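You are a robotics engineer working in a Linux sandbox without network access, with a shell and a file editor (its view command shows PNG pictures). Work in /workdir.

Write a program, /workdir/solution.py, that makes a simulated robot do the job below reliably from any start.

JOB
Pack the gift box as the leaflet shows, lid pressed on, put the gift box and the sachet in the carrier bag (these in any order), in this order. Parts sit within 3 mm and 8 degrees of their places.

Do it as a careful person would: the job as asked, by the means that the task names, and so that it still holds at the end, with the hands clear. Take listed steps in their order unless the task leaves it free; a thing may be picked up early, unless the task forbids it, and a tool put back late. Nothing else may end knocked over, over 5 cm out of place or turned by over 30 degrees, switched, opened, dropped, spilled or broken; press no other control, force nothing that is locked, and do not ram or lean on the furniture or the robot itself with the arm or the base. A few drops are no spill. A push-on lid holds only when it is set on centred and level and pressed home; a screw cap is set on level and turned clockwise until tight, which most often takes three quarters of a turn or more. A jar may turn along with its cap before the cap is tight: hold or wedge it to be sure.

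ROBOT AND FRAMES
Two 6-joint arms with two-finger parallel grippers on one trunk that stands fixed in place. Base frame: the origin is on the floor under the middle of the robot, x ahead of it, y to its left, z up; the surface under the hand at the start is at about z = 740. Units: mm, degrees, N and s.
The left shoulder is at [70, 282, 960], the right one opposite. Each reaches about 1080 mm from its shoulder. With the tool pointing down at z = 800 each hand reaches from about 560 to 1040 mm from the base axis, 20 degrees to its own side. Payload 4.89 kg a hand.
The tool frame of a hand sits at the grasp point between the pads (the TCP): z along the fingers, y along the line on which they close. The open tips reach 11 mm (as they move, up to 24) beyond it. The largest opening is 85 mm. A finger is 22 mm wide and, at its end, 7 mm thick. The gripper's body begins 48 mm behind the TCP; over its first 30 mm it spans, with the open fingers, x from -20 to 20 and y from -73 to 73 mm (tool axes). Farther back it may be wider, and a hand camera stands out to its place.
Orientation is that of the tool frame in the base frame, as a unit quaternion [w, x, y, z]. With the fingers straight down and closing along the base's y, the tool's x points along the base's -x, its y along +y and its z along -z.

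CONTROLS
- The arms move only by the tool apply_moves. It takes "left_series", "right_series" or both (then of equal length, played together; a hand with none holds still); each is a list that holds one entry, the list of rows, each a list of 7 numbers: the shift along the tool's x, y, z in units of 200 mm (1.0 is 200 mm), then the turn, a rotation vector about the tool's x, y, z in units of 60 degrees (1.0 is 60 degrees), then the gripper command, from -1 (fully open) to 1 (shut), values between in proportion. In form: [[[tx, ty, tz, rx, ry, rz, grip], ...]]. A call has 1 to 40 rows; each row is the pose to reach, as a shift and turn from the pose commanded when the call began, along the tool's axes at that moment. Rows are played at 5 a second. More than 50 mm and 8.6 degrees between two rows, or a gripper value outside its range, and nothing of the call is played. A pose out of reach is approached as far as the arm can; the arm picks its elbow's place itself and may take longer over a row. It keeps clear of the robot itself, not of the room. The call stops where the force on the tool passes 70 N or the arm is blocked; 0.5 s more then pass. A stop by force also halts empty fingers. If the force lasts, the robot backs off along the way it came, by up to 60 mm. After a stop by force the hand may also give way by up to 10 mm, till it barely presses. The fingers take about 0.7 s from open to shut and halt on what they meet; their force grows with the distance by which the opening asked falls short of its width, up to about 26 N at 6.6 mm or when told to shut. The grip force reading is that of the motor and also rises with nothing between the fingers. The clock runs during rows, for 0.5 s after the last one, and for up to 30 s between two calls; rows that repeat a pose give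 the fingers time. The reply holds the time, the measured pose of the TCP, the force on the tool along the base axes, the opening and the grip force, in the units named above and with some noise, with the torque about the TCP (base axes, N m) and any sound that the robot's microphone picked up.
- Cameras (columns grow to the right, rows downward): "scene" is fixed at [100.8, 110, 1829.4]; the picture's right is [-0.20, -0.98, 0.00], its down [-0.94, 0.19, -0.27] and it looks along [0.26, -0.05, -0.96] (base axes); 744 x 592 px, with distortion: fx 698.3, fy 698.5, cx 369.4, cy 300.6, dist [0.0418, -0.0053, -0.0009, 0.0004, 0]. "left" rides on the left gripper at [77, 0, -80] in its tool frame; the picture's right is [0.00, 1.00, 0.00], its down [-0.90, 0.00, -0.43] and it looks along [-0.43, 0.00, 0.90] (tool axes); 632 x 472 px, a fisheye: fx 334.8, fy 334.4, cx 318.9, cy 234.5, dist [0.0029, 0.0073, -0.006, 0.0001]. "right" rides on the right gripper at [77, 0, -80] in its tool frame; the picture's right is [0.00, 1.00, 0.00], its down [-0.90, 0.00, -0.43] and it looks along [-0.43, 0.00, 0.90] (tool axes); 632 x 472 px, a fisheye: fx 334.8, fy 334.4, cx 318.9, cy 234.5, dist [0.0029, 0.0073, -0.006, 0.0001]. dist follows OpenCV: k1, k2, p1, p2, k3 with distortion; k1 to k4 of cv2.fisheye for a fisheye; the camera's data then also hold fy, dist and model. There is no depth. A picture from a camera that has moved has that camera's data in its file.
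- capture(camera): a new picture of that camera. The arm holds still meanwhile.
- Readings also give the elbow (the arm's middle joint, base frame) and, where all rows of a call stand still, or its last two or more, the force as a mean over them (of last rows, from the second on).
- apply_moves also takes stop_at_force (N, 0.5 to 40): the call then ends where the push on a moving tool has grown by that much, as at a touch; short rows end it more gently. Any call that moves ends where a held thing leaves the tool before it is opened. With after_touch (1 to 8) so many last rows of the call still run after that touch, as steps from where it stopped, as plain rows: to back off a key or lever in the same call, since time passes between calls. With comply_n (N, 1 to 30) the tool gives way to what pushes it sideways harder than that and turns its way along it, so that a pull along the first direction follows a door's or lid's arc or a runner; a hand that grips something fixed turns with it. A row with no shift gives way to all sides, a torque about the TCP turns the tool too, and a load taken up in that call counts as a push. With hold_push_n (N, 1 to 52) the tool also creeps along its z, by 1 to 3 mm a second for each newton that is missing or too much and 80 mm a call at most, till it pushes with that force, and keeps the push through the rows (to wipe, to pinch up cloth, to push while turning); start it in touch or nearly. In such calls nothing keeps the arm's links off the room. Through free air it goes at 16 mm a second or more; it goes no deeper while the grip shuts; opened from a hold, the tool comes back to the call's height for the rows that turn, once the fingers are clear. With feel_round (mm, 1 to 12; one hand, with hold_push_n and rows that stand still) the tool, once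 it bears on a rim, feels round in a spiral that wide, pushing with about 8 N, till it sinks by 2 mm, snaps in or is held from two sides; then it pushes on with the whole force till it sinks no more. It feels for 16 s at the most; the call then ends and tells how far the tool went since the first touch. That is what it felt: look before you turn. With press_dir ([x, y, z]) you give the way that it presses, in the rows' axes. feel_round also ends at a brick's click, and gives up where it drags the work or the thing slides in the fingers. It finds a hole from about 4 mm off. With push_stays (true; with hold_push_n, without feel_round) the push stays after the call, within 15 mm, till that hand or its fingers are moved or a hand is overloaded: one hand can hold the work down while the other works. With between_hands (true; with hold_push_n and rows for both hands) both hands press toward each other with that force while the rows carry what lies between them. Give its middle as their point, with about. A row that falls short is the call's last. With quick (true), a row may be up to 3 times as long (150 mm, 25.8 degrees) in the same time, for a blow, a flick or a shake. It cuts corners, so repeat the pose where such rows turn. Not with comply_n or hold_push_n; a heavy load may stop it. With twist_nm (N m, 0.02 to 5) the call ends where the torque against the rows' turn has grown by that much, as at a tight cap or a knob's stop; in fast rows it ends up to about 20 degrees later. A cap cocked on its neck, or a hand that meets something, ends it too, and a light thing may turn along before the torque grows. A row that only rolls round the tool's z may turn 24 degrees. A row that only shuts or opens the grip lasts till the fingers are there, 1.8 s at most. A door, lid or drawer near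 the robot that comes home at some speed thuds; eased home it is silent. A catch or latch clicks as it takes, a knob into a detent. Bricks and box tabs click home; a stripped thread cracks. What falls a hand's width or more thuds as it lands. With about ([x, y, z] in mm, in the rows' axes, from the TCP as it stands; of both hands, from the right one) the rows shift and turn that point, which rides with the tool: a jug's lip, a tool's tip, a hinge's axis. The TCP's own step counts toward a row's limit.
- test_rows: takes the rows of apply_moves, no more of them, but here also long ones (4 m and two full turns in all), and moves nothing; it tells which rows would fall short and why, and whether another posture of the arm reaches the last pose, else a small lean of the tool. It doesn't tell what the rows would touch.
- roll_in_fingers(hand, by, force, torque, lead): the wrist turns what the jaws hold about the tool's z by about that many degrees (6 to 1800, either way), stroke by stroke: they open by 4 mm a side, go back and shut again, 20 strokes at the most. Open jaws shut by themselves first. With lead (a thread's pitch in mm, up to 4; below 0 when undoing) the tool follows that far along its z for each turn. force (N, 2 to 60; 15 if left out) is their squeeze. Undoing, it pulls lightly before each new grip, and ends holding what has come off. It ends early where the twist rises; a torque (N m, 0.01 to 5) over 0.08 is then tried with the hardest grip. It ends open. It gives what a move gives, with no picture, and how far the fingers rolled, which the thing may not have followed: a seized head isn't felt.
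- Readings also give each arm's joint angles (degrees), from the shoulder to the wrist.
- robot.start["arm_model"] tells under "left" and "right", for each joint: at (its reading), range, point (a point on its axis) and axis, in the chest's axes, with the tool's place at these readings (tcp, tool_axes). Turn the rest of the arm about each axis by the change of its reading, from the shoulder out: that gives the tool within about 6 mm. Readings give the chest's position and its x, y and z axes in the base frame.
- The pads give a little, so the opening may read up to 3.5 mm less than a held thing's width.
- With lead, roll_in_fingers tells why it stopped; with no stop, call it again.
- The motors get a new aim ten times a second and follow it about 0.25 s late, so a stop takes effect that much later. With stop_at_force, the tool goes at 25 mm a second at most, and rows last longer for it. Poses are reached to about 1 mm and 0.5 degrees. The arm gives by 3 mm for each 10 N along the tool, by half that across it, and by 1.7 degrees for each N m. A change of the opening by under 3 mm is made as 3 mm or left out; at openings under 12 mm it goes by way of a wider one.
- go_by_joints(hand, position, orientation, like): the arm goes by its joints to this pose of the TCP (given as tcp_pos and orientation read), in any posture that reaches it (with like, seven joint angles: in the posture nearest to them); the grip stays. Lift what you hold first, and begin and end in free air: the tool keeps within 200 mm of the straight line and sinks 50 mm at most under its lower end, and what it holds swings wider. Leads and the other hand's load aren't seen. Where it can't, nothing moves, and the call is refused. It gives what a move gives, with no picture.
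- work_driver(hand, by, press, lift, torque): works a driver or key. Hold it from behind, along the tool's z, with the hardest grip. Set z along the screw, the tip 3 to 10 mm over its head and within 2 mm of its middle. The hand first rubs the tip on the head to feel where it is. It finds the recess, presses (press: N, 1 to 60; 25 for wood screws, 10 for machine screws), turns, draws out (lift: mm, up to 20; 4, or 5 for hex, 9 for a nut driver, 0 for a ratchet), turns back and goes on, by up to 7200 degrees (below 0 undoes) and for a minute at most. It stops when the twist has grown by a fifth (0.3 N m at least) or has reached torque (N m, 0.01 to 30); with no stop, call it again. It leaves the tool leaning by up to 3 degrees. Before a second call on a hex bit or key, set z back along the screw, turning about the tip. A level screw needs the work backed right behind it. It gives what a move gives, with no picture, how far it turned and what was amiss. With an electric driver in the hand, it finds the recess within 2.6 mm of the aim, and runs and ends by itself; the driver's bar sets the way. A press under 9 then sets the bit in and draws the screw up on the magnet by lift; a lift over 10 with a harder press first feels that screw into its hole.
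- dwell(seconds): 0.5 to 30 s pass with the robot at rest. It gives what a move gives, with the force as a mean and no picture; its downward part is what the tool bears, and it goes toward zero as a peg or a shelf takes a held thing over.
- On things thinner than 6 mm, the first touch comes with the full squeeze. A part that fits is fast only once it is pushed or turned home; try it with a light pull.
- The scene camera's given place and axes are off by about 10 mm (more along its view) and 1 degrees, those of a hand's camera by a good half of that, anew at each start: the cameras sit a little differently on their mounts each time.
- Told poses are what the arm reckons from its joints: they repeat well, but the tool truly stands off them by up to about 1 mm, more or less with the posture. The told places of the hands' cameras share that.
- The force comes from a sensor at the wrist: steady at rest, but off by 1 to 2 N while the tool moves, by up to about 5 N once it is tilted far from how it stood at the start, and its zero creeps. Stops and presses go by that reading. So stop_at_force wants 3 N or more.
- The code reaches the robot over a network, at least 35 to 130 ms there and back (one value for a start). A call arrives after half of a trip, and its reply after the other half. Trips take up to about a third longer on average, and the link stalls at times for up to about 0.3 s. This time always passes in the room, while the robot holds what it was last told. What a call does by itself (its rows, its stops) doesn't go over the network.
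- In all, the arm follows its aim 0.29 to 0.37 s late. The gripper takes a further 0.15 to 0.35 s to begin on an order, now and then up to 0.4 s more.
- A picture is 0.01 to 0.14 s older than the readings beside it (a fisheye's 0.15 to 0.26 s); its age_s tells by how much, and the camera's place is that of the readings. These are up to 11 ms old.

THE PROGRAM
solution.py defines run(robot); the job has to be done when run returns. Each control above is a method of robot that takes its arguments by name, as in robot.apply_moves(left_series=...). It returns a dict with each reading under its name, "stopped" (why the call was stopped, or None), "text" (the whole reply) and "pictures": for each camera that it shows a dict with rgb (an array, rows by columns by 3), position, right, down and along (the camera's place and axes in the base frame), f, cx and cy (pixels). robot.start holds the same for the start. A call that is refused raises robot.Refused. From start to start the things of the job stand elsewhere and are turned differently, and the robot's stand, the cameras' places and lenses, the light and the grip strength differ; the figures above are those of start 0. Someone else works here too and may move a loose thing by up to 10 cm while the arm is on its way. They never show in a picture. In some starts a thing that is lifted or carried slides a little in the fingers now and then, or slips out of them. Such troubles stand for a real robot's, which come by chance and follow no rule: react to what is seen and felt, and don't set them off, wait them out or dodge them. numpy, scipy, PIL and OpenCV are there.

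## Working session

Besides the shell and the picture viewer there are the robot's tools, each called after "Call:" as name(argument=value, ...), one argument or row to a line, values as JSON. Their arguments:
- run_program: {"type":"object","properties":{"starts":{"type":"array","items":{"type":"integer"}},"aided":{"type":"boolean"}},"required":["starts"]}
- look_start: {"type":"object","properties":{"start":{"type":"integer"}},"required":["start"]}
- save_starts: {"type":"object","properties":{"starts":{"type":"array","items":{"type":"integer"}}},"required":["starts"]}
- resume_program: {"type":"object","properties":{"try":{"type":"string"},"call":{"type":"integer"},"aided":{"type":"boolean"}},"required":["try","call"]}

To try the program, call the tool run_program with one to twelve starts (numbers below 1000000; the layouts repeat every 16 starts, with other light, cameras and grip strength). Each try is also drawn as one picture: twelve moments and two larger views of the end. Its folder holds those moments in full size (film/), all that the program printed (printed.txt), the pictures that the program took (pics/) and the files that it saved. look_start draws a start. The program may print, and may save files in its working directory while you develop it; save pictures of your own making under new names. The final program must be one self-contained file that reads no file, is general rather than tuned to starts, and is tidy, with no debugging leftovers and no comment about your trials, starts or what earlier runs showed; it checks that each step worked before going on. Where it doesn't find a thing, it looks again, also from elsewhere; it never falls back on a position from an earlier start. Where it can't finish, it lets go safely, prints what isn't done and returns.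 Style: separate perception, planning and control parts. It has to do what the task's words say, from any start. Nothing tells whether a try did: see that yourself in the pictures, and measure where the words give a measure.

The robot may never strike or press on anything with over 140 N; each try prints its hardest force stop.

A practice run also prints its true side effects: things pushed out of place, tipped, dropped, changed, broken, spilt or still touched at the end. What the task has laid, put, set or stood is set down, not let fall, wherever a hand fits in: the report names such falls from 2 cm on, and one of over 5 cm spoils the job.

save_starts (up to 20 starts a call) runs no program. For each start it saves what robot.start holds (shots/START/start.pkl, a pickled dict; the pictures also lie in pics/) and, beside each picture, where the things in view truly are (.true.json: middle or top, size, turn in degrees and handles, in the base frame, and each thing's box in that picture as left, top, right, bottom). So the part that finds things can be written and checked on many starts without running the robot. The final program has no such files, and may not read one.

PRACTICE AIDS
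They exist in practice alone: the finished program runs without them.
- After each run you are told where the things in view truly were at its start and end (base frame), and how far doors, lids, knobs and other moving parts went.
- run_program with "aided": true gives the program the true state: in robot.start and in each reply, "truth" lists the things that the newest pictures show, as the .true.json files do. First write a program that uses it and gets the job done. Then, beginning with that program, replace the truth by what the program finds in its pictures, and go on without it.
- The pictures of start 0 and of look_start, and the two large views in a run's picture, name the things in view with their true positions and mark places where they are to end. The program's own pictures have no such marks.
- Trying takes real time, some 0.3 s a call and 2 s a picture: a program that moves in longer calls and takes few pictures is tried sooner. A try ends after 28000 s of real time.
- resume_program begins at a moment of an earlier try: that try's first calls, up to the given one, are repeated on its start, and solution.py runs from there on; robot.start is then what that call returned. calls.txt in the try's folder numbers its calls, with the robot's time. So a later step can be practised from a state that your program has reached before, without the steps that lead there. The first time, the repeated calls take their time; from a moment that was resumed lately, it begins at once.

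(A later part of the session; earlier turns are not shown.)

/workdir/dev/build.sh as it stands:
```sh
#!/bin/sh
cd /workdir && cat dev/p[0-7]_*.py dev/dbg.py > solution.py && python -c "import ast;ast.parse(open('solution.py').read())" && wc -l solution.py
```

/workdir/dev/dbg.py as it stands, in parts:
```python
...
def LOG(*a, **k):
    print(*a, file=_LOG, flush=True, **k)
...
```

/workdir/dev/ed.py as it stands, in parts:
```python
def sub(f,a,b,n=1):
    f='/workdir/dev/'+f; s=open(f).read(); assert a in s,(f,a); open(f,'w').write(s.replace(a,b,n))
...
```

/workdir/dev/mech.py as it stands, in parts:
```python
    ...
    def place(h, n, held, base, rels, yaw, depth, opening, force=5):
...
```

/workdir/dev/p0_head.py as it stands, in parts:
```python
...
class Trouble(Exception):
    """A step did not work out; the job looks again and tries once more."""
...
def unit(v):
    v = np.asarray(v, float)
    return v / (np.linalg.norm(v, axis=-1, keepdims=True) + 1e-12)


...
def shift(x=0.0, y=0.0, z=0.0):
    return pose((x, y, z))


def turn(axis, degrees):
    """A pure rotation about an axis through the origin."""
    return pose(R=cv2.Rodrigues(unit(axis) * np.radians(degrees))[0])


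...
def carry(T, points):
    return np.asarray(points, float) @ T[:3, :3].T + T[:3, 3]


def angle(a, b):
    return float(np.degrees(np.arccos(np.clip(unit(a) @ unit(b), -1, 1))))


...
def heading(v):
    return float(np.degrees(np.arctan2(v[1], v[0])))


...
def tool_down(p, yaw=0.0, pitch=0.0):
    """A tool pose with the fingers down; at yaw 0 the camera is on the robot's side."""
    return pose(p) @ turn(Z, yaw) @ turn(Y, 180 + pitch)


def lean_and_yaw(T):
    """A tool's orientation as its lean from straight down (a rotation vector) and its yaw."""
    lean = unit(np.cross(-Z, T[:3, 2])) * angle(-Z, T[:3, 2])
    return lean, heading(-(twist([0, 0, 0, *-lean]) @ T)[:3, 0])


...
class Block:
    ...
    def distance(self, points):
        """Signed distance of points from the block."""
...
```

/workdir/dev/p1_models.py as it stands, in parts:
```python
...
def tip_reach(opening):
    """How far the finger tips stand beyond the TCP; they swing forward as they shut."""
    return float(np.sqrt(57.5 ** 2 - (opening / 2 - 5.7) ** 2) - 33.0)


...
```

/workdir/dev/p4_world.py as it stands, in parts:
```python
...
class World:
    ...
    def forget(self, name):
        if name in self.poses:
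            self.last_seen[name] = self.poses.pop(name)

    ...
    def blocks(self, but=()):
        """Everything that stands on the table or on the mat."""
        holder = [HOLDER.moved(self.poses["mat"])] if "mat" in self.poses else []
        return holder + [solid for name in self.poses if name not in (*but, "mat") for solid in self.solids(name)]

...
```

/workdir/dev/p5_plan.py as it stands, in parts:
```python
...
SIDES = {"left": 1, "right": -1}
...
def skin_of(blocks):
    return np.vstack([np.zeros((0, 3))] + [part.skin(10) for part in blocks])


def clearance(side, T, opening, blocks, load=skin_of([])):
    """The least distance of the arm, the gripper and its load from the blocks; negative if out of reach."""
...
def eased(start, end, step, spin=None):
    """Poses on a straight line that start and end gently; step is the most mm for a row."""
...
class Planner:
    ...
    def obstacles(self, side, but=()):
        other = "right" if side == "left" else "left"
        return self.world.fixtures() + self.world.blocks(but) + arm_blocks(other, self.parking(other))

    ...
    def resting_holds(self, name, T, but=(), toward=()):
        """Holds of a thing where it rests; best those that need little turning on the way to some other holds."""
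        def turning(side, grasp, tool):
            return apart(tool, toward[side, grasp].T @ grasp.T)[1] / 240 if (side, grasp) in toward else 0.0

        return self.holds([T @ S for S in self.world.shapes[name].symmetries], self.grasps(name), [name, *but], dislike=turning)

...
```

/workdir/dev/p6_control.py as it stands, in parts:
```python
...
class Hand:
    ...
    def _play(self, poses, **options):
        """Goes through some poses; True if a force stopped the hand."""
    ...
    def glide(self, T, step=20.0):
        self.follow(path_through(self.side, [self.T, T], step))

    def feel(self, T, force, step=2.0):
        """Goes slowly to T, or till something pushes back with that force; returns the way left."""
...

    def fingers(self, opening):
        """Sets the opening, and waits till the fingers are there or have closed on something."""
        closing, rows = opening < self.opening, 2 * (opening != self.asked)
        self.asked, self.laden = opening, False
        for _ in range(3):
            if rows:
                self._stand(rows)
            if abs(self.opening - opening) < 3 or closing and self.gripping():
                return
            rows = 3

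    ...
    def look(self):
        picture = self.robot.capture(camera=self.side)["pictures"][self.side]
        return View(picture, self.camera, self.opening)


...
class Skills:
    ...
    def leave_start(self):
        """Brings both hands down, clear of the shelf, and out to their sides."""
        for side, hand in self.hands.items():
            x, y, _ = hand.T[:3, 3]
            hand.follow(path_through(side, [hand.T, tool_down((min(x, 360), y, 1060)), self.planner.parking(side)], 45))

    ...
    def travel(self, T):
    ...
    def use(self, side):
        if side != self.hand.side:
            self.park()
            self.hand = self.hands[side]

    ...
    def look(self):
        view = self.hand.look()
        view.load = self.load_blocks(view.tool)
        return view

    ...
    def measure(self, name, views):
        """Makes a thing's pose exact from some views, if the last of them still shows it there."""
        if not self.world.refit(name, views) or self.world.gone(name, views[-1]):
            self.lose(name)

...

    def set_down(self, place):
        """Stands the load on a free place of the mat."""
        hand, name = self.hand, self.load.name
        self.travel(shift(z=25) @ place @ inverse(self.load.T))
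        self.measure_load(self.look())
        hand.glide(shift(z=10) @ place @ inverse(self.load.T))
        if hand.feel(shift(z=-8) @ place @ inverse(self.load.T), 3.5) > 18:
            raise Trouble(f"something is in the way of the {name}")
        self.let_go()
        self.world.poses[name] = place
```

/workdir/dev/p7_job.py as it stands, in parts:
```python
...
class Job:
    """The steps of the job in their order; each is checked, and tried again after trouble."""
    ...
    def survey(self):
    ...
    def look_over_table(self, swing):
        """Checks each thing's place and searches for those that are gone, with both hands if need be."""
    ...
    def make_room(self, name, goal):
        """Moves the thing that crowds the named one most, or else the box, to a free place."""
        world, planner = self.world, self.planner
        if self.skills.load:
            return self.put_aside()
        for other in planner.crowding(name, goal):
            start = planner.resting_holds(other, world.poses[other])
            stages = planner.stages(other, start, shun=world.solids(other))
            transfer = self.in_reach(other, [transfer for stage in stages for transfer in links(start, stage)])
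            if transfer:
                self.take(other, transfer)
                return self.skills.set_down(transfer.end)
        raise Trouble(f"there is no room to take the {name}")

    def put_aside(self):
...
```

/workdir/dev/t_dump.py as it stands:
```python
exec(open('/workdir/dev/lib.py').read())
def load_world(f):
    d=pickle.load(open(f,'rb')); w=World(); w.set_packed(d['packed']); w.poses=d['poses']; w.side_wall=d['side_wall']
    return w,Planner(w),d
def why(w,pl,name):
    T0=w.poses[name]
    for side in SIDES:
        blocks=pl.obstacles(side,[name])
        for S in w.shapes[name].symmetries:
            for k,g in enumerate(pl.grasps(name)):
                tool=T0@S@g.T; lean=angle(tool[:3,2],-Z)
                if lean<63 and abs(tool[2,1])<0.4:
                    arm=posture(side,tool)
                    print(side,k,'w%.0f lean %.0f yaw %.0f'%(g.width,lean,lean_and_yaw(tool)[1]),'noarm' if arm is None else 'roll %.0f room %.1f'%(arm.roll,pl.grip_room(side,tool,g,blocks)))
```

```bash
cd /workdir && mkdir -p dev/bak2 && cp dev/p[0-7]_*.py dev/bak2/ && cat dev/xbuild.sh dev/ed.py dev/dbg.py && cat > /tmp/e.py <<'EOF'
exec(open('/workdir/dev/ed.py').read())
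s=open('/workdir/dev/p5_plan.py').read()
s+='''
    def drags(self, name):
        """Ways to slide a thing clear by a press on its top: the hand, the tool's pose there, and the shift."""
        T, shape, others = self.world.poses[name], self.world.shapes[name], self.world.blocks(but=[name])
        skin = carry(T, skin_of(shape.solids))
        longest = heading(T[:3, np.argmax(shape.size * np.linalg.norm(T[:2, :3], axis=0))])

        def room(way):
            return sum(min(25, *(part.distance(skin + share * way).min() for part in others)) for share in (0.3, 0.6, 1))

        way = max((40 * turn(Z, longest + bearing)[:3, 0] for bearing in range(0, 360, 90)), key=room)
        behind = T[:3, 3] + 0.4 * ((skin - T[:3, 3]) @ unit(way)).min() * unit(way)
        tools = [tool_down((*behind[:2], skin[:, 2].max() + tip_reach(0)), longest + yaw) for yaw in (90, -90, 0, 180)]
        return [(side, tool, way) for tool in tools for side in sorted(SIDES, key=lambda side: -SIDES[side] * T[1, 3])
                if min(clearance(side, A, 0, self.obstacles(side, [name])) for A in (tool, shift(*way) @ tool)) > 3]
'''
open('/workdir/dev/p5_plan.py','w').write(s)
sub('p6_control.py','''    def fingers(self, opening):
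''','''    def slide(self, way, force):
        """Goes sideways and keeps up a push along the fingers."""
        self._play(eased(self.T, shift(*way) @ self.T, 4), hold_push_n=force)

    def fingers(self, opening):
''')
sub('p6_control.py','''    def set_down(self, place):
''','''    def drag(self, name, side, tool, way):
        """Slides a thing along under the shut finger tips; where it then lies has to be seen anew."""
        self.use(side)
        hand, world = self.hand, self.world
        hand.fingers(0)
        self.travel(shift(z=30) @ tool)
        self.measure(name, [self.look()])
        hand.feel(shift(z=-42) @ tool, 3, 4)
        hand.slide(way, 3)
        hand.glide(shift(*way[:2], 30) @ tool, 10)
        world.poses[name] = shift(*way) @ world.poses[name]
        world.forget(name)

    def set_down(self, place):
''')
sub('p7_job.py','''        """Moves the thing that crowds the named one most, or else the box, to a free place."""
''','''        """Moves the thing that crowds the named one most, or the box, to a free place, or else drags it clear."""
''')
sub('p7_job.py','''        raise Trouble(f"there is no room to take the {name}")
''','''        if not planner.resting_holds(name, world.poses[name]):
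            for drag in planner.drags(name)[:1]:
                self.skills.drag(name, *drag)
        raise Trouble(f"there was no room to take the {name}")
''')
EOF
python3 /tmp/e.py && sh dev/build.sh && cat > /tmp/t1.py <<'EOF'
exec(open('/workdir/dev/t_dump.py').read())
for f in ['runs/021_start9/w437.pkl','runs/021_start11/w535.pkl']:
    w,pl,d=load_world(f)
    for side,tool,way in pl.drags('lid'): print(side,tool[:3,3].round(),round(lean_and_yaw(tool)[1]),way.round())
EOF
python3 /tmp/t1.py
```

```text
#!/bin/sh
cd /workdir && cat dev/p[0-7]_*.py dev/x_$1.py dev/dbg.py > solution.py && python -c "import ast;ast.parse(open('solution.py').read())"
def sub(f,a,b,n=1):
    f='/workdir/dev/'+f; s=open(f).read(); assert a in s,(f,a); open(f,'w').write(s.replace(a,b,n))
def between(f,a,b,new):
    f='/workdir/dev/'+f; s=open(f).read(); i=s.index(a); j=s.index(b,i+1) if b else len(s); open(f,'w').write(s[:i]+new+s[j:])

# ---- development hooks ----
import pickle as _pk, time as _tm
np.set_printoptions(precision=2, suppress=True, linewidth=170)
_LOG = open('log.txt', 'w'); _N = [0, 0]; _T0 = _tm.time()
_TRUE = {}
_NAMES = {'gift box': 'box', 'black box insert': 'insert', 'mini face cream pot': 'face cream', 'mini clay mask pot': 'clay mask', 'mini night cream pot': 'night cream', 'pink guest soap': 'soap', 'small thank-you tag': 'tag', 'gold box lid': 'lid', 'sachet': 'sachet', 'carrier bag': 'bag', 'gift kit board': 'mat', 'gift box leaflet': 'leaflet'}
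def LOG(*a, **k):
    print(*a, file=_LOG, flush=True, **k)
def ERR(name, T):
    return (T[:3, 3] - _TRUE[name]['centre']).round(1) if name in _TRUE else T[:3, 3].round(1)
def DUMP(job):
    s = job.skills; f = 'w%03d.pkl' % _N[0]
    _pk.dump(dict(poses=job.world.poses, packed=job.world.packed, side_wall=job.world.side_wall, side=s.hand.side, T=s.hand.T, opening=s.hand.opening, load=s.load and (s.load.name, s.load.T)), open(f, 'wb'))
    return f
_IN = [0.0]
class _Spy:
    def __init__(s, r): s.r = r; s.start = r.start; s.Refused = r.Refused; s.last = dict(r.start)
    def __getattr__(s, name):
        def call(**kw):
            _N[0] += 1
            t0 = _tm.time()
            rep = getattr(s.r, name)(**kw)
            _IN[0] += _tm.time() - t0
            for t in rep.get('truth') or []:
                n = _NAMES.get(t['name'], t['name'])
                if n in _TRUE and np.linalg.norm(np.subtract(t['centre'], _TRUE[n]['centre'])) > 3 and t['centre'][2] < 800 and _TRUE[n]['centre'][2] < 800: LOG('TRUTH', n, _TRUE[n]['centre'], '->', t['centre'], t.get('tilt'))
                _TRUE[n] = t
            if name == 'capture':
                c = kw['camera']; p = dict(rep['pictures'][c]); rgb = np.asarray(p.pop('rgb'))
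                p['png'] = cv2.imencode('.png', rgb)[1]
                _pk.dump({'pic': p, 'opening': s.last.get(c + '_opening'), 'side': c, 'truth': rep.get('truth')}, open('v%03d.pkl' % _N[0], 'wb'))
                LOG('#%d' % _N[0], 'capture', c)
            elif name == 'test_rows':
                if 'every row' not in rep['text']: LOG('#%d' % _N[0], 'test', rep['text'][:200])
            else:
                s.last.update(rep)
                h = 'left' if 'left_series' in kw or kw.get('hand') == 'left' else 'right'
                extra = [l for l in rep['text'].split('\n') if not l.startswith(('left', 'right', 'chest', 'clock')) or 'short' in l]
                LOG('#%d' % _N[0], 't%.1f' % rep['clock'], h, {k: v for k, v in kw.items() if 'series' not in k} or '', rep[h + '_tcp_pos'], 'F', rep[h + '_ft_force'], *(['M', rep[h + '_ft_torque']] if len(kw) > 1 else []), 'w', rep[h + '_opening'], rep[h + '_gripper_force'], rep['stopped'] or '', extra or '')
            return rep
        return call
_run = run
def run(robot):
    try: _run(_Spy(robot))
    finally: LOG('real', round(_tm.time() - _T0), 'in calls', round(_IN[0]), 'cpu', round(_tm.process_time()), 'calls', _N[0])
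2287 solution.py
left [391. 175. 812.] 90 [ 0. 40.  0.]
right [391. 175. 812.] 90 [ 0. 40.  0.]
left [391. 175. 812.] -90 [ 0. 40.  0.]
right [391. 175. 812.] -90 [ 0. 40.  0.]
left [391. 175. 812.] 0 [ 0. 40.  0.]
right [391. 175. 812.] 0 [ 0. 40.  0.]
left [391. 175. 812.] 180 [ 0. 40.  0.]
right [391. 175. 812.] 180 [ 0. 40.  0.]
right [406. -13. 812.] -174 [-40.  -4.   0.]
left [406. -13. 812.] -174 [-40.  -4.   0.]
right [406. -13. 812.] 6 [-40.  -4.   0.]
left [406. -13. 812.] 6 [-40.  -4.   0.]
right [406. -13. 812.] 96 [-40.  -4.   0.]
left [406. -13. 812.] 96 [-40.  -4.   0.]
right [406. -13. 812.] -84 [-40.  -4.   0.]
left [406. -13. 812.] -84 [-40.  -4.   0.]
```

```bash
cd /workdir && cat > dev/x_drag.py <<'EOF'

def run(robot):
    job = Job(robot)
    job.skills.leave_start()
    job.survey()
    for name in ["lid", "insert", "night cream", "soap"]:
        try:
            d = job.planner.drags(name)
            LOG("DRAG", name, len(d), d and (d[0][0], d[0][1][:3, 3], d[0][2]), "from", job.world.poses[name][:3, 3])
            job.skills.drag(name, *d[0])
            job.skills.look()
            job.look_over_table(0)
            LOG("DRAGGED", name, job.world.poses.get(name))
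        except Trouble as e:
            LOG("TROUBLE", e)
EOF
sh dev/xbuild.sh drag
```

```text
(no output)
```

Call:
run_program(
  starts=[3],
  aided=true,
)

```text
start 3: the program ran to its end; ended at 411 s after 229 calls; force stops 0; side effects: none; picture: runs/022_start3/film.png
truly, at the start (base frame, mm): gift box middle [601.0, -104.0, 755.0], turned 83.0 degrees; black box insert middle [504.0, -123.0, 758.0], turned -92.0 degrees; mini face cream pot middle [388.0, 38.0, 766.0], turned 48.0 degrees; mini clay mask pot middle [530.0, 159.0, 766.0], turned 30.0 degrees; mini night cream pot middle [443.0, 99.0, 766.0], turned -102.0 degrees; pink guest soap middle [599.0, 65.0, 766.0], turned 64.0 degrees; small thank-you tag middle [503.0, 22.0, 766.0], turned -92.0 degrees; gold box lid middle [382.0, -151.0, 767.0], turned -102.0 degrees; carrier bag middle [531.0, -472.0, 802.0]; sachet middle [614.0, 175.0, 794.0], turned -86.0 degrees
truly, at the end (base frame, mm): gift box middle [601.0, -104.0, 755.0], turned 83.0 degrees; black box insert middle [504.0, -146.0, 758.0], turned -92.0 degrees; mini face cream pot middle [388.0, 38.0, 766.0], turned 48.0 degrees; mini clay mask pot middle [530.0, 159.0, 766.0], turned 30.0 degrees; mini night cream pot middle [455.0, 97.0, 766.0], turned -102.0 degrees; pink guest soap middle [568.0, 79.0, 766.0], turned 64.0 degrees; small thank-you tag middle [503.0, 22.0, 766.0], turned -92.0 degrees; gold box lid middle [390.0, -129.0, 767.0], turned -102.0 degrees; carrier bag middle [531.0, -472.0, 802.0]; sachet middle [614.0, 175.0, 794.0], turned -86.0 degrees; gift kit board middle [511.0, -33.0, 751.0], turned -92.0 degrees; gift box leaflet middle [766.0, -187.0, 873.0], turned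 -90.0 degrees
truly, parts that move: white carton right bottom flap turns from 90 (shut) to 0 (open) degrees: -0 at the start, -0 to -0 on the way, -0 at the end; white carton back bottom flap turns from 90 (shut) to 0 (open) degrees: 0 at the start, 0 to 0 on the way, 0 at the end; white carton right wall turns from 90 (shut) to 0 (open) degrees: 2 at the start, 2 to 2 on the way, 2 at the end; white carton back wall turns from 90 (shut) to 0 (open) degrees: 178 at the start, 178 to 178 on the way, 178 at the end
```

```bash
cd /workdir && grep -n -A14 "^DRAG " runs/022_start3/log.txt | cut -c1-220
```

```text
76:DRAG lid 8 ('right', array([ 373.67, -187.52,  811.13]), array([ 8.34, 39.12,  0.  ])) from [ 381.59 -150.36  766.41]
77-#82 t139.6 right  [526.1, -378.6, 1051.6] F [-0.8, 0.3, 0.1] w 0.0 17.3  
78-#84 t146.5 right  [439.0, -269.2, 953.6] F [0.0, 0.3, 0.3] w 0.0 16.9  
79-#85 t152.6 right  [374.2, -187.9, 840.4] F [0.2, 0.0, 0.6] w 0.0 17.1  
80-#86 capture right
81-lid refit 1 [np.float64(0.92), np.float64(0.87), np.float64(0.52)] 200 col 1.02 moved [ 1.24 -0.28  0.26] err [ 0.8  0.4 -0.3] tilt 0.0
82-lid newest 0.90 200
83-#87 t155.3 right {'stop_at_force': 3} [374.2, -188.0, 810.7] F [-0.1, -0.1, 1.7] M [0.06, 0.0, 0.0] w 0.0 12.7 stopped in row 10 (right hand): the force on the tool changed by as much as was asked; the commanded pose 
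84-TRUTH lid [382.0, -151.0, 767.0] -> [390.0, -129.0, 767.0] 0
85-#88 t158.9 right {'hold_push_n': 3} [382.4, -148.9, 810.3] F [-0.8, -1.8, 3.1] M [0.12, 0.02, 0.0] w 0.0 11.9  
86-#89 t160.8 right  [381.9, -148.0, 840.2] F [-0.3, 0.1, -0.6] w 0.0 17.2  
87-#90 capture right
88-#92 t168.2 right  [455.4, -178.5, 925.4] F [-0.5, 0.3, 0.7] w 0.0 17.0  
89-#93 t174.1 right  [511.1, -200.8, 958.3] F [0.2, 0.0, 0.8] w 0.0 17.5  
90-#94 capture right
--
123:DRAG insert 8 ('right', array([505.44, -87.69, 794.21]), array([ -1.17, -39.98,   0.  ])) from [ 504.42 -122.79  757.98]
124-#121 t222.1 right  [504.7, -87.8, 823.7] F [-0.2, 0.4, 0.2] w 0.0 17.2  
125-#122 capture right
126-insert refit 1 [np.float64(0.93), np.float64(0.9)] 383 col 1.01 moved [ 0.35 -0.11 -0.03] err [ 0.8  0.1 -0.1] tilt 0.0
127-insert newest 0.92 382
128-#123 t225.1 right {'stop_at_force': 3} [506.1, -87.4, 788.0] F [0.0, 0.2, 1.6] M [0.02, 0.01, 0.02] w 0.0 17.3 stopped in row 11 (right hand): the force on the tool changed by as much as was asked; the commanded pose
129-TRUTH insert [504.0, -123.0, 758.0] -> [504.0, -146.0, 758.0] 0
130-#124 t228.8 right {'hold_push_n': 3} [504.1, -128.0, 783.7] F [-0.2, 0.3, 0.1] M [-0.04, 0.0, 0.02] w 0.0 16.9  
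131-#125 t231.1 right  [504.1, -127.6, 823.7] F [-0.6, 0.3, -0.1] w 0.0 16.7  
132-#126 capture right
133-#128 t236.8 right  [510.9, -200.5, 958.8] F [0.7, 0.3, 0.5] w 0.0 16.8  
134-#129 capture right
135-#131 t239.2 right  [511.3, -13.0, 961.3] F [0.6, -0.1, 1.0] w 0.0 17.1  
136-#132 capture right
137-#134 t241.7 right  [531.1, 177.0, 960.6] F [-0.3, -0.5, 1.1] w 0.0 17.5  
--
168:DRAG night cream 8 ('left', array([436.94, 100.  , 810.33]), array([39.66, -5.23,  0.  ])) from [443.68  99.11 766.11]
169-#156 t284.4 right  [308.4, -501.6, 1072.4] F [0.4, 0.5, 0.5] w 0.0 17.0  
170-#157 t286.3 left  [268.8, 689.5, 1078.8] F [0.7, 0.3, 0.5] w 0.0 11.7  
171-#159 t292.1 left  [436.3, 100.2, 840.3] F [0.1, -0.6, 0.5] w 0.0 12.6  
172-#160 capture left
173-night cream refit 1 [np.float64(0.62), np.float64(0.59)] 120 col 0.94 moved [-0.64  1.16 -0.31] err [ 0.   1.3 -0.2] tilt 0.0
174-night cream newest 0.60 120
175-#161 t294.8 left {'stop_at_force': 3} [436.3, 100.2, 809.8] F [0.2, -0.1, 1.8] M [-0.03, -0.02, -0.02] w 0.0 12.3 stopped in row 10 (left hand): the force on the tool changed by as much as was asked; the commanded po
176-TRUTH night cream [443.0, 99.0, 766.0] -> [464.0, 96.0, 770.0] 18
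177-#162 t298.5 left {'hold_push_n': 3} [476.6, 95.0, 812.2] F [-0.5, -1.0, 2.0] M [0.04, -0.05, -0.02] w 0.0 11.9  
178-TRUTH night cream [464.0, 96.0, 770.0] -> [455.0, 97.0, 766.0] 0
179-#163 t300.3 left  [476.4, 94.1, 839.6] F [-0.7, -0.7, 0.5] w 0.0 12.2  
180-#164 capture left
181-#166 t307.4 left  [505.6, -158.7, 948.4] F [0.7, -1.0, 1.7] w 0.0 12.2  
182-#167 t310.1 left  [511.7, -201.4, 958.6] F [-0.2, -0.7, 1.1] w 0.0 12.5  
--
216:DRAG soap 7 ('left', array([604.91,  63.35, 810.14]), array([-36.42,  16.55,   0.  ])) from [599.08  66.   765.92]
217-#195 t357.8 left  [577.2, 79.2, 881.3] F [-0.7, -0.2, 0.8] w 0.0 12.2  
218-#196 t361.6 left  [604.8, 63.3, 839.7] F [-0.2, -0.4, 1.2] w 0.0 11.7  
219-#197 capture left
220-soap refit 1 [np.float64(0.84), np.float64(0.78)] 117 col 1.00 moved [ 0.09 -0.82 -0.22] err [ 0.2  0.2 -0.3] tilt 0.0
221-soap newest 0.79 116
222-#198 t364.3 left {'stop_at_force': 3} [605.0, 63.3, 809.9] F [0.4, -1.0, 2.4] M [0.13, 0.09, -0.01] w 0.0 12.3 stopped in row 10 (left hand): the force on the tool changed by as much as was asked; the commanded pose 
223-TRUTH soap [599.0, 65.0, 766.0] -> [568.0, 79.0, 766.0] 0
224-#199 t368.0 left {'hold_push_n': 3} [568.7, 79.9, 809.8] F [0.0, -0.8, 0.3] M [0.1, 0.0, -0.02] w 0.0 12.0  
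225-#200 t369.9 left  [568.0, 79.5, 839.8] F [-0.1, -0.9, 0.8] w 0.0 11.5  
226-#201 capture left
227-#203 t373.4 left  [511.5, -201.0, 958.3] F [0.9, -2.3, 1.3] w 0.0 12.2  
228-#204 capture left
229-#206 t375.8 left  [510.9, -13.0, 960.6] F [0.5, -1.1, 0.4] w 0.0 12.4  
230-#207 capture left
```

```bash
cd /workdir && cat dev/p3_search.py; sed -n '/^def fit_shape/,/^def calibrate/p' dev/p2_view.py
```

```text
# ---- Searching for a shape by its colours --------------------------------------------

TABLE_TOP = 740.0
MAT_GREY = 150.0


def ramp(values, zero, one):
    return np.clip((values - zero) / (one - zero), 0, 1)


def tints(rgb):
    """Redness, yellowness, rosiness (which warm or cool light leaves alone) and brightness."""
    r, g, b = np.moveaxis(np.log(rgb / MAT_GREY + 0.02), -1, 0)
    return r - g, g - b, r - g - 0.7 * (g - b), np.maximum(np.maximum(r, g), b)


def colour_shares(rgb, gain):
    """How well a camera's colours match each of COLOURS, from 0 to 1."""
    red, yellow, rose, light = tints(rgb * gain)
    glare = ramp(rgb[..., 1], 205, 230)
    plain = ramp(np.abs(yellow), 0.3, 0.18) * ramp(rose, 0.2, 0.13) * ramp(rose, -0.08, -0.03)
    reddish = ramp(yellow, -0.01, 0.05) * ramp(yellow, 0.75, 0.5)
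    golden = np.maximum(ramp(yellow, 0.12, 0.3) * ramp(rose, 0.08, -0.02), ramp(yellow, 0.4, 0.65))
    shares = {
        "gold": np.maximum(golden * ramp(red, -0.1, -0.02) * ramp(light, -1.3, -0.9), glare / 2),
        "pink": ramp(rose, 0.12, 0.2) * ramp(yellow, 0.07, 0.0) * ramp(light, -0.6, -0.3),
        "green": ramp(red, -0.06, -0.14) * ramp(yellow, 0.06, 0.16),
        "brown": ramp(rose, 0.14, 0.26) * reddish * ramp(light, 0.25, 0.05) * ramp(light, -1.3, -0.9),
        "copper": ramp(rose, 0.08, 0.14) * reddish,
        "white": plain * np.maximum(ramp(rose, 0.015, 0.045) * ramp(light, -0.15, 0.15), glare),
        "dark": ramp(light, -0.4, -0.62) * ramp(yellow, 0.55, 0.35),
        "mat": plain * ramp(rose, 0.05, 0.02) * ramp(light, -0.9, -0.6) * (1 - glare),
    }
    return np.stack([shares[name] for name in COLOURS], -1)


def balance_colours(camera, views, area):
    """Sets the camera's gain so that the mat, the least rosy of the plain surfaces, is grey."""
    grid = np.stack(np.meshgrid(*(np.arange(low, high, 6) for low, high in area), [TABLE_TOP]), -1).reshape(-1, 3)
    rgb = np.vstack([sample(view.raw, view.pixels(grid)[None])[0][view.shows(grid)] for view in views])
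    camera.gain = MAT_GREY / np.median(rgb[rgb.min(axis=1) > 0.6 * rgb.max(axis=1)], axis=0)
    for _ in range(2):
        _, yellow, rose, light = tints(rgb * camera.gain)
        plain = (np.abs(yellow) < 0.15) & (np.abs(rose) < 0.12) & (light > -0.55) & (rgb.max(axis=1) < 235)
        camera.gain = MAT_GREY / np.median(rgb[plain & (rose <= np.percentile(rose[plain], 40))], axis=0)


class Evidence:
    """The colours that some views agree on, level by level over an area of the table."""

    def __init__(self, views, area, step, blocks):
        self.step, self.levels = step, {}
        self.grid = np.stack(np.meshgrid(*(np.arange(low, high, step) for low, high in area), indexing="ij"), -1)
        self.pictures = []
        for view in views:
            height, width = view.raw.shape[:2]
            coarse = np.stack(np.meshgrid(np.arange(0, width, 4), np.arange(0, height, 4)), -1) + 2.0
            depth = np.where(view.framed(coarse), view.free_way(view.rays(coarse), blocks), 0)
            shares = colour_shares(view.raw, view.camera.gain).astype(np.float32)
            self.pictures.append((view, shares, depth))

    def level(self, number):
        """For each colour, a map from -1/2 (not there) over 0 (not seen) to 1/2 (there)."""
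        if number not in self.levels:
            points = np.dstack([self.grid, np.full(self.grid.shape[:2], number * self.step)])
            total, count = 0.0, 0.3
            for view, shares, depth in self.pictures:
                uv = view.pixels(points)
                u, v = np.moveaxis(np.clip(np.rint(uv), 0, np.array(shares.shape[1::-1]) - 1).astype(int), -1, 0)
                seen = view.framed(uv) & (np.linalg.norm(points - view.T[:3, 3], axis=-1) < depth[v // 4, u // 4] + 3)
                total, count = total + (shares[v, u] - 0.5) * seen[..., None], count + seen[..., None]
            self.levels[number] = np.moveaxis(total / count, -1, 0).astype(np.float32, order="C")
        return self.levels[number]

    def match(self, points, weights, colour):
        """The mean evidence of a colour at points that are given from each place of the grid."""
        score = np.zeros(self.grid.shape[:2], np.float32)
        rows, columns = score.shape
        for (i, j, k), weight in zip(np.rint(points / self.step).astype(int), weights / weights.sum()):
            if abs(i) < rows and abs(j) < columns:
                source = self.level(k)[colour, max(i, 0):rows + min(i, 0), max(j, 0):columns + min(j, 0)]
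                score[max(-i, 0):rows + min(-i, 0), max(-j, 0):columns + min(-j, 0)] += np.float32(weight) * source
        return score

    def score(self, shape, T):
        """A map of how well a shape fits: all its colours are there, and one of them ends around it."""
        points, colours = carry(T, shape.paints[:, :3]), shape.paints[:, 6].astype(int)
        weights = 0.15 + shape.paints[:, 3:6] @ T[2, :3]
        corners, halo = carry(T, shape.corners), []
        for a, b, side in sides_of(corners[ConvexHull(corners[:, :2]).vertices] * (1, 1, 0)):
            halo += list(np.linspace(a, b, 2 * int(np.linalg.norm(b - a) / 9) + 3)[1::2] + 7 * side)
        halo = np.array(halo[::len(halo) // 24 + 1]) + np.percentile(points[weights > 0, 2], 70) * Z
        groups = [(weights > 0) & (colours == colour) for colour in set(colours[weights > 0])]
        inside = [self.match(points[group], weights[group], colours[group][0]) for group in groups]
        around = [self.match(halo, np.ones(len(halo)), colours[group][0]) for group in groups]
        return 0.35 * (np.min(inside, axis=0) + np.mean(inside, axis=0)) - 0.3 * np.min(around, axis=0)


def propose(evidence, shape, floor, yaws=None):
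    """Likely poses of a shape that rests at the given height: a few places, each with a few turns."""
    yaw_step = min(15.0, np.degrees(3 * evidence.step / shape.size.max()))
    for up, period in shape.rests:
        turns = np.arange(0, max(period, 1), yaw_step) if yaws is None else np.array(yaws)
        poses = [shape.resting(up, yaw, (0, 0, floor)) for yaw in turns]
        scores = np.array([evidence.score(shape, T) for T in poses])
        best = scores.max(axis=0)
        peaks = np.argwhere((best == ndimage.maximum_filter(best, 11)) & (best > 0.03))
        for peak in sorted(peaks, key=lambda peak: -best[tuple(peak)])[:4]:
            near = np.abs(evidence.grid - evidence.grid[tuple(peak)]).max(axis=-1) < 5.5 * evidence.step
            around, left = scores[:, near], np.ones(len(turns), bool)
            while left.any() and around[left].max() > 0.7 * around.max():
                k, place = np.unravel_index((around * left[:, None]).argmax(), around.shape)
                left &= np.abs(wrap(turns - turns[k], max(period, 1))) > 25
                yield shift(*evidence.grid[near][place]) @ poses[k]


def colour_match(views, shape, T, blocks=()):
    """How well the pictures show the shape's colours where they should be, from 0 to 1."""
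    points, normals = carry(T, shape.paints[:, :3]), shape.paints[:, 3:6] @ T[:3, :3].T
    colours = shape.paints[:, 6].astype(int)
    blocks = [*blocks, *(blind.moved(T) for blind in shape.blinds)]
    hits, counts = np.zeros((2, len(COLOURS)))
    for view in views:
        seen = view.shows(points, blocks) & ((unit(view.T[:3, 3] - points) * normals).sum(1) > 0.25)
        shares = colour_shares(sample(view.raw, view.pixels(points)[None])[0], view.camera.gain)
        np.add.at(hits, colours[seen], shares[seen, colours[seen]])
        np.add.at(counts, colours[seen], 1)
    shares = hits[counts > 2] / (counts[counts > 2] + 0.5)
    return float(np.exp(np.log(shares + 0.02).mean())) if len(shares) else 0.0


SURE_SUPPORT, SURE_COLOUR = 0.55, 0.35


def search(views, shape, area, floors, blocks=(), yaws=None, support=SURE_SUPPORT):
    """The best fit of a shape that rests in the area at one of some heights, or None if it is not in the pictures."""
    step = float(np.clip(shape.size.max() / 45, 3, 6))
    slack = [2 * step + views[0].camera.margin] * 3 + [np.clip(500 / shape.size.max(), 1, 12)] * 2 + [15]
    reaches = np.geomspace(0.6 * step ** 2 + views[0].camera.margin / 2, 2.5, 4)
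    fits, evidence = [], Evidence(views, area, step, blocks)
    for T in (T for floor in floors for T in propose(evidence, shape, floor, yaws)):
        showing = [view for view in views if view.shows(carry(T, shape.corners), blocks).any()]
        if showing and all(part.distance(T[:3, 3]) > -7 for part in blocks):
            fits.append(fit_shape(showing, shape, T, slack, reaches, blocks))
    fits = sorted(fits, key=lambda fit: -fit.support * colour_match(views, shape, fit.T, blocks))[:3]
    fits = [fit_shape(views, shape, fit.T, slack, (4, 3, 2, 1.5, 1.5), blocks) for fit in fits]
    fits = [fit for fit in fits if convincing(fit, views, shape, blocks, support)]
    return max(fits, key=lambda fit: fit.support, default=None)


def convincing(fit, views, shape, blocks, support=SURE_SUPPORT):
    return fit.support > support and colour_match(views, shape, fit.T, blocks) > SURE_COLOUR


def print_upward(views, T):
    """The pose of the tag, turned so that the half which bears the print is its upper one."""
    face = np.stack(np.meshgrid(np.arange(-14, 14.1, 1.0), 0.0, np.arange(-17, 17.1, 1.0), indexing="ij"), -1)[:, 0]
    points, lead = carry(T, face), 0.0
    for view in views:
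        if abs(unit(view.T[:3, 3] - T[:3, 3]) @ T[:3, 1]) > 0.4 and view.shows(points).all():
            blue = np.log(sample(view.raw, view.pixels(points))[..., 2] + 5)
            ink = np.abs(blue - cv2.GaussianBlur(blue, (0, 0), 2.5))
            lead += (ink * np.sign(face[..., 2])).mean()
    LOG("print lead %.3f" % lead, "upright %.2f" % T[2, 2])
    return T @ turn(Y, 180) if lead < 0 and abs(T[2, 2]) < 0.9 else T


def rim_downward(views, T):
    """The pose of the lid, turned so that the side which shows a rim is its lower one."""
    def rim_seen(guess):
        found = [find_edges(view, SHAPES["lid's rim"], guess, 2.5) for view in views]
        return sum(agreeing(edges, edges.offset, 0.5) - 0.35 * len(edges.index) for edges in found)

    LOG("rim %.0f %.0f" % (rim_seen(T), rim_seen(T @ turn(X, 180))), "upright %.2f" % T[2, 2])
    return max((T, T @ turn(X, 180)), key=rim_seen)


def inside_of_bag(view, T):
    """The colours that a view from above shows in the bag."""
    level = np.stack(np.meshgrid(np.arange(-108, 109, 4.0), np.arange(-52, 53, 4.0), -25.0), -1)[:, :, 0]
    return np.log(cv2.GaussianBlur(sample(view.raw, view.pixels(carry(T, level))), (0, 0), 1.0) + 10)


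def differs(colours, before):
    change = np.abs(colours - before - np.median(colours - before, axis=(0, 1))).max(axis=-1)
    LOG("bag change %.3f" % (change > 0.25).mean())
    return (change > 0.25).mean() > 0.05
def fit_shape(views, shape, guess, slack, reaches=(6, 4, 2.5, 1.5), blocks=(), axes=np.eye(3), start=None):
    """The pose near the guess that lays the shape's edges on those of the pictures.

    slack gives the guess's uncertainty: shifts along and turns about the given axes.
    """
    frame = np.kron(np.eye(2), axes)
    prior = frame @ np.diag(1 / np.square(slack)) @ frame.T
    T = (guess if start is None else start).copy()
    for reach in reaches:
        found = [find_edges(view, shape, T, reach, blocks) for view in views]
        edges = Edges(*(np.concatenate([getattr(e, name) for e in found]) for name in Edges.__annotations__))
        slopes, error, step = pose_slopes(edges, T[:3, 3]), pose_error(T, guess), np.zeros(6)
        for width in (2 * reach, reach, reach):
            weighted = slopes.T * robust_weights(edges, edges.offset - slopes @ step, width)
            normal = weighted @ slopes + prior
            step = np.linalg.solve(normal, weighted @ edges.offset - prior @ error)
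        T = nudged(T, step)
    hits = sum(agreeing(e, e.offset - pose_slopes(e, T[:3, 3]) @ step, 0.5 * (len(views) > 1)) for e in found)
    return Fit(T, hits / (edges.expected.sum() + 3), len(edges.index))


def agreeing(edges, left_over, play=0.0):
    """How many edges of one view lie where they should, when the view may be off by some play."""
    if play:
        weighted = edges.gradient.T * robust_weights(edges, left_over, 5)
        normal = weighted @ edges.gradient + np.eye(3) / play ** 2
        left_over = left_over - edges.gradient @ np.linalg.solve(normal, weighted @ left_over)
    return float((edges.weight * np.exp(-0.5 * (left_over / 0.9) ** 2)).sum())


def adjust(camera, views, things):
    """Refines a camera's place together with the poses of some level things, given as (shape, pose).

    Returns the things' poses and the support of the view that fits worst.
    """
    poses = [T for _, T in things]
    size = 6 + 6 * len(things)
    prior = np.diag(1 / np.square([5, 5, 12, 0.6, 0.6, 0.6] + [30, 30, 0.3, 0.1, 0.1, 10] * len(things)))
    for reach in (14, 10, 7, 5, 3, 2, 1.5, 1.5):
        rows = []
        for view, (k, (shape, _)) in itertools.product(views, enumerate(things)):
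            edges = find_edges(view, shape, poses[k], reach)
            slopes = np.zeros((len(edges.index), size))
            slopes[:, :6] = -pose_slopes(edges, view.T[:3, 3]) @ np.kron(np.eye(2), view.T[:3, :3])
            slopes[:, 6 + 6 * k:12 + 6 * k] = pose_slopes(edges, poses[k][:3, 3])
            rows.append((edges, slopes))
        error = np.concatenate([pose_error(camera.correction, np.eye(4))]
                               + [pose_error(T, guess) for T, (_, guess) in zip(poses, things)])
        step = np.zeros(size)
        for width in (2 * reach, reach, reach):
            normal, right = prior.copy(), -prior @ error
            for edges, slopes in rows:
                weighted = slopes.T * robust_weights(edges, edges.offset - slopes @ step, width)
                normal, right = normal + weighted @ slopes, right + weighted @ edges.offset
            step = np.linalg.solve(normal, right)
        camera.correction = camera.correction @ twist(step[:6])
        poses = [nudged(T, step[6 + 6 * k:12 + 6 * k]) for k, T in enumerate(poses)]
    hits = [(agreeing(edges, edges.offset - slopes @ step, 0.5), edges.expected.sum()) for edges, slopes in rows]
    hits = np.reshape(hits, (len(views), -1, 2)).sum(axis=1)
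    return poses, min((hit / expected for hit, expected in hits if expected > 100), default=0.0)


def calibrate(camera, views, things):
```

```bash
cd /workdir && sed -i 's/way = max((40 \* turn/way = max((50 * turn/' dev/p5_plan.py && for d in runs/01[3-9]_start* runs/02[01]_start*; do echo "$d: $(grep -h '^TROUBLE' $d/log.txt | sed 's/TROUBLE //; s/ w[0-9]*.pkl//' | uniq -c | tr -s ' ' | tr '\n' ';' | cut -c1-330)"; done
```

```text
runs/013_start0:  1 the tag is not to be seen; 1 the box is not to be seen; 1 the tag is not to be seen; 2 the fingers did not get hold of the lid; 1 the lid is not where it was; 2 the fingers did not get hold of the lid; 2 the box is not to be seen;
runs/013_start10:  7 the pictures of the box and the insert do not agree;
runs/013_start5:  1 the box is not to be seen; 7 there is no free way for the right hand;
runs/013_start9:  1 the insert is not where it was; 7 there is no free way for the right hand;
runs/014_start0:  1 what the hand held has slipped out; 6 the sachet is not to be seen;
runs/014_start10:  1 what the hand held has slipped out; 7 the sachet is not where it was;
runs/014_start5:  1 what the hand held has slipped out;
runs/014_start9:  1 there is no free way for the right hand; 1 there is no room to take the soap; 7 the sachet is not where it was;
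runs/015_start1:  1 the tag is not where it was; 2 the fingers did not get hold of the sachet; 1 the sachet is not where it was; 2 the sachet is not in the hand; 1 the fingers did not get hold of the sachet; 1 the sachet is not in the hand;
runs/015_start11:  1 the clay mask is not where it was; 1 the night cream is not where it was; 1 the lid does not go into its place; 1 the box is not where it was; 7 the sachet is not where it was;
runs/015_start12:  1 the tag is not where it was;
runs/015_start2:  1 the lid is not where it was; 1 there is no free way for the right hand;
runs/015_start4:  1 there is no free way for the right hand;
runs/015_start6:  5 the box is not where it was; 1 the box is not to be seen; 1 what the hand held has slipped out; 1 the box is not where it was; 3 the box is not to be seen; 1 what the hand held has slipped out; 2 the box is not to be seen;
runs/015_start7:  2 what the hand held has slipped out; 1 the bag is not in view; 4 the sachet is not to be seen;
runs/015_start8:  2 what the hand held has slipped out; 1 the box is not to be seen; 2 the bag is not in view; 1 the box is not to be seen; 2 the bag is not in view;
runs/016_start6: 
runs/017_start6: 
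runs/018_start12: 
runs/018_start3: 
runs/019_start1:  1 the insert is not where it was; 1 the box is not where it was; 1 what the hand held has slipped out; 1 the sachet is not where it was;
runs/019_start13:  1 the sachet is not where it was; 1 what the hand held has slipped out;
runs/019_start14: 
runs/019_start15:  1 the lid is not where it was;
runs/019_start3: 
runs/019_start6:  1 what the hand held has slipped out;
runs/019_start7:  1 what the hand held has slipped out;
runs/019_start8:  1 the face cream is not where it was;
runs/020_start0:  3 what the hand held has slipped out; 1 the sachet is not where it was;
runs/020_start10:  1 what the hand held has slipped out; 1 the clay mask is not where it was; 2 what the hand held has slipped out; 1 there is no free way for the left hand; 1 what the hand held has slipped out;
runs/020_start2:  2 what the hand held has slipped out;
runs/020_start4:  2 what the hand held has slipped out; 7 the lid does not go into its place;
runs/020_start5:  2 what the hand held has slipped out;
runs/020_start9:  2 what the hand held has slipped out; 7 the lid does not go into its place;
runs/021_start11:  1 what the hand held has slipped out; 1 there is no room to take the clay mask this way; 1 what the hand held has slipped out; 2 there is no free way for the right hand; 1 the night cream is not where it was; 1 what the hand held has slipped out; 9 there is no room to take the lid;
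runs/021_start12:  4 what the hand held has slipped out;
runs/021_start4:  2 what the hand held has slipped out;
runs/021_start9:  1 what the hand held has slipped out; 1 there is no room to take the soap; 2 what the hand held has slipped out; 8 there is no room to take the lid;
```

```bash
cd /workdir && sh dev/build.sh && cat > /tmp/t1.py <<'EOF'
exec(open('/workdir/dev/t_dump.py').read())
for f in ['runs/021_start9/w225.pkl']:
    w,pl,d=load_world(f)
    print(f, w.packed)
    for n,T in w.poses.items(): print(' ',n,T[:3,3].round(1),round(heading(T[:3,0]),1),round(angle(T[:3,2],Z),1))
    print(w.poses['soap'].round(2))
    why(w,pl,'soap')
EOF
python3 /tmp/t1.py; grep -n "soap" runs/021_start9/log.txt | cut -c1-200 | head -40
```

```text
2287 solution.py
runs/021_start9/w225.pkl ['insert', 'face cream', 'clay mask', 'night cream']
  mat [359.6 154.3 743.6] -91.2 0.0
  box [400.3 123.8 755.1] -178.7 0.0
  leaflet [597.8  68.  875.4] -90.0 60.1
  soap [202.5 301.4 747.7] -108.3 90.0
  bag [ 383.6 -272.3  802.5] 90.4 0.0
  lid [249.2  -0.6 766.8] 88.9 0.0
  sachet [416.8 383.9 793.5] 146.4 0.0
  tag [351.7 207.9 766.1] 90.2 0.0
[[ -0.    -0.52  -0.86 202.54]
 [ -0.     0.86  -0.52 301.45]
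 [  1.     0.    -0.   747.68]
 [  0.     0.     0.     1.  ]]
left 1 w32 lean 60 yaw 31 noarm
left 2 w32 lean 60 yaw 31 noarm
left 5 w32 lean 45 yaw 31 noarm
left 6 w32 lean 45 yaw 31 noarm
left 9 w32 lean 30 yaw 31 noarm
left 10 w32 lean 30 yaw 31 noarm
left 13 w32 lean 0 yaw 31 noarm
left 14 w32 lean 0 yaw 31 noarm
left 17 w32 lean 30 yaw 31 noarm
left 18 w32 lean 30 yaw 31 noarm
left 21 w32 lean 45 yaw 31 roll 6 room -1.5
left 22 w32 lean 45 yaw 31 roll 6 room 1.5
left 25 w32 lean 60 yaw 31 roll 4 room -29.2
left 26 w32 lean 60 yaw 31 roll 4 room -29.1
left 47 w40 lean 0 yaw 121 noarm
left 3 w32 lean 60 yaw -149 noarm
left 4 w32 lean 60 yaw -149 noarm
left 7 w32 lean 45 yaw -149 noarm
left 8 w32 lean 45 yaw -149 noarm
left 11 w32 lean 30 yaw -149 noarm
left 12 w32 lean 30 yaw -149 noarm
left 15 w32 lean 0 yaw -149 noarm
left 16 w32 lean 0 yaw -149 noarm
left 19 w32 lean 30 yaw -149 noarm
left 20 w32 lean 30 yaw -149 noarm
left 23 w32 lean 45 yaw -149 roll -174 room -1000.0
left 24 w32 lean 45 yaw -149 roll -174 room -1000.0
left 27 w32 lean 60 yaw -149 roll -176 room -1000.0
left 28 w32 lean 60 yaw -149 roll -176 room -1000.0
right 1 w32 lean 60 yaw 31 roll 32 room -30.3
right 2 w32 lean 60 yaw 31 roll 32 room -26.3
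right 5 w32 lean 45 yaw 31 roll 38 room -7.8
right 6 w32 lean 45 yaw 31 roll 39 room -7.5
right 9 w32 lean 30 yaw 31 roll 40 room -12.9
right 10 w32 lean 30 yaw 31 roll 41 room -12.7
right 13 w32 lean 0 yaw 31 roll 37 room -113.4
right 14 w32 lean 0 yaw 31 roll 37 room -116.3
right 17 w32 lean 30 yaw 31 roll 28 room -65.6
right 18 w32 lean 30 yaw 31 roll 28 room -65.9
right 21 w32 lean 45 yaw 31 roll 22 room -38.9
right 22 w32 lean 45 yaw 31 roll 22 room -41.5
right 25 w32 lean 60 yaw 31 noarm
right 26 w32 lean 60 yaw 31 noarm
right 47 w40 lean 0 yaw 121 roll -53 room -113.1
right 3 w32 lean 60 yaw -149 roll -148 room -5.8
right 4 w32 lean 60 yaw -149 roll -148 room -4.2
right 7 w32 lean 45 yaw -149 roll -142 room -25.4
right 8 w32 lean 45 yaw -149 roll -141 room -24.4
right 11 w32 lean 30 yaw -149 roll -140 room -40.5
right 12 w32 lean 30 yaw -149 roll -139 room -42.3
right 15 w32 lean 0 yaw -149 roll -143 room -113.4
right 16 w32 lean 0 yaw -149 roll -143 room -116.3
right 19 w32 lean 30 yaw -149 roll -152 room -65.6
right 20 w32 lean 30 yaw -149 roll -152 room -65.9
right 23 w32 lean 45 yaw -149 roll -158 room -34.2
right 24 w32 lean 45 yaw -149 roll -158 room -37.4
right 27 w32 lean 60 yaw -149 noarm
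right 28 w32 lean 60 yaw -149 noarm
52:soap refit 6 [np.float64(0.88), np.float64(0.87)] 604 col 0.98 moved [ 0.17 -0.04  0.29] err [-0.1  0.4 -0.3] tilt 90.0
124:soap refit 6 [np.float64(0.83), np.float64(0.78)] 306 col 1.02 moved [1.65 0.05 0.02] err [ 1.5  0.4 -0.3] tilt 90.0
291:===== pack the soap 0 
292:soap transfers 0 []
293:soap transfers 0 []
295:TROUBLE there is no room to take the soap w225.pkl
296:===== pack the soap 1 recover
314:soap refit 6 [np.float64(0.88), np.float64(0.87)] 606 col 0.99 moved [-1.68 -0.07 -0.1 ] err [-0.1  0.4 -0.4] tilt 90.0
317:===== pack the soap 1 
318:soap transfers 0 []
319:soap transfers 10 [('left', 14.5, False), ('left', 15.4, False), ('left', 15.6, False), ('left', 15.8, False)]
322:soap refit 1 [np.float64(0.92), np.float64(0.8)] 138 col 1.01 moved [-0.39 -0.04  0.04] err [-0.5  0.3 -0.4] tilt 90.0
323:soap newest 0.82 138
327:soap refit 2 [np.float64(0.86), np.float64(0.85)] 270 col 1.02 moved [ 0.61 -0.06 -0.06] err [ 0.1  0.3 -0.4] tilt 90.0
328:soap newest 0.87 132
331:soap refit 3 [np.float64(0.86), np.float64(0.85)] 402 col 1.02 moved [0.03 0.26 0.06] err [ 0.1  0.5 -0.4] tilt 90.0
332:soap newest 0.83 132
335:TRUTH soap [201.0, 301.0, 748.0] -> [200.0, 301.0, 773.0] 90
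337:soap lifted, error [ 0.42 -0.    0.25  0.   -0.01  0.  ]
338:TRUTH soap [200.0, 301.0, 773.0] -> [359.0, 19.0, 780.0] 90
341:soap in hand [ 0.19  0.08 -0.4  -0.11 -1.2   0.18] s 0.92 55
342:TRUTH soap [359.0, 19.0, 780.0] -> [359.0, 20.0, 764.0] 89
344:TRUTH soap [359.0, 20.0, 764.0] -> [359.0, 19.0, 755.0] 89
348:soap transfers 0 []
349:soap transfers 231 [('left', 4.7, False), ('right', 4.5, False), ('left', 8.9, False), ('left', 8.9, False)]
352:soap refit 1 [np.float64(0.92), np.float64(0.9)] 138 col 1.01 moved [ 0.15  0.69 -0.01] err [ 0.8  1.  -0.3] tilt 90.0
353:soap newest 0.90 138
357:soap refit 2 [np.float64(0.88), np.float64(0.88)] 270 col 1.02 moved [-0.14 -0.23  0.18] err [ 0.6  0.7 -0.1] tilt 90.0
358:soap newest 0.84 132
361:soap refit 3 [np.float64(0.86), np.float64(0.85)] 402 col 1.02 moved [ 0.02 -0.04  0.06] err [ 0.6  0.7 -0.1] tilt 90.0
362:soap newest 0.78 132
365:TRUTH soap [360.0, 19.0, 754.0] -> [360.0, 19.0, 779.0] 90
367:soap lifted, error [-0.43 -0.    0.59 -0.    0.   -0.  ]
368:TRUTH soap [360.0, 19.0, 779.0] -> [389.0, -56.0, 791.0] 0
371:soap in hand [-0.6   0.32 -0.36  0.16  0.15  0.24] s 0.90 77
372:TRUTH soap [389.0, -56.0, 791.0] -> [390.0, -56.0, 776.0] 1
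374:TRUTH soap [390.0, -56.0, 776.0] -> [389.0, -56.0, 766.0] 1
378:soap transfers 2 [('left', 0.1, True), ('right', 0.7, True)]
382:soap refit 1 [np.float64(0.92), np.float64(0.9)] 122 col 1.01 moved [-0.19 -0.21 -0.03] err [ 0.4  0.1 -0.3] tilt 0.0
383:soap newest 0.90 122
```

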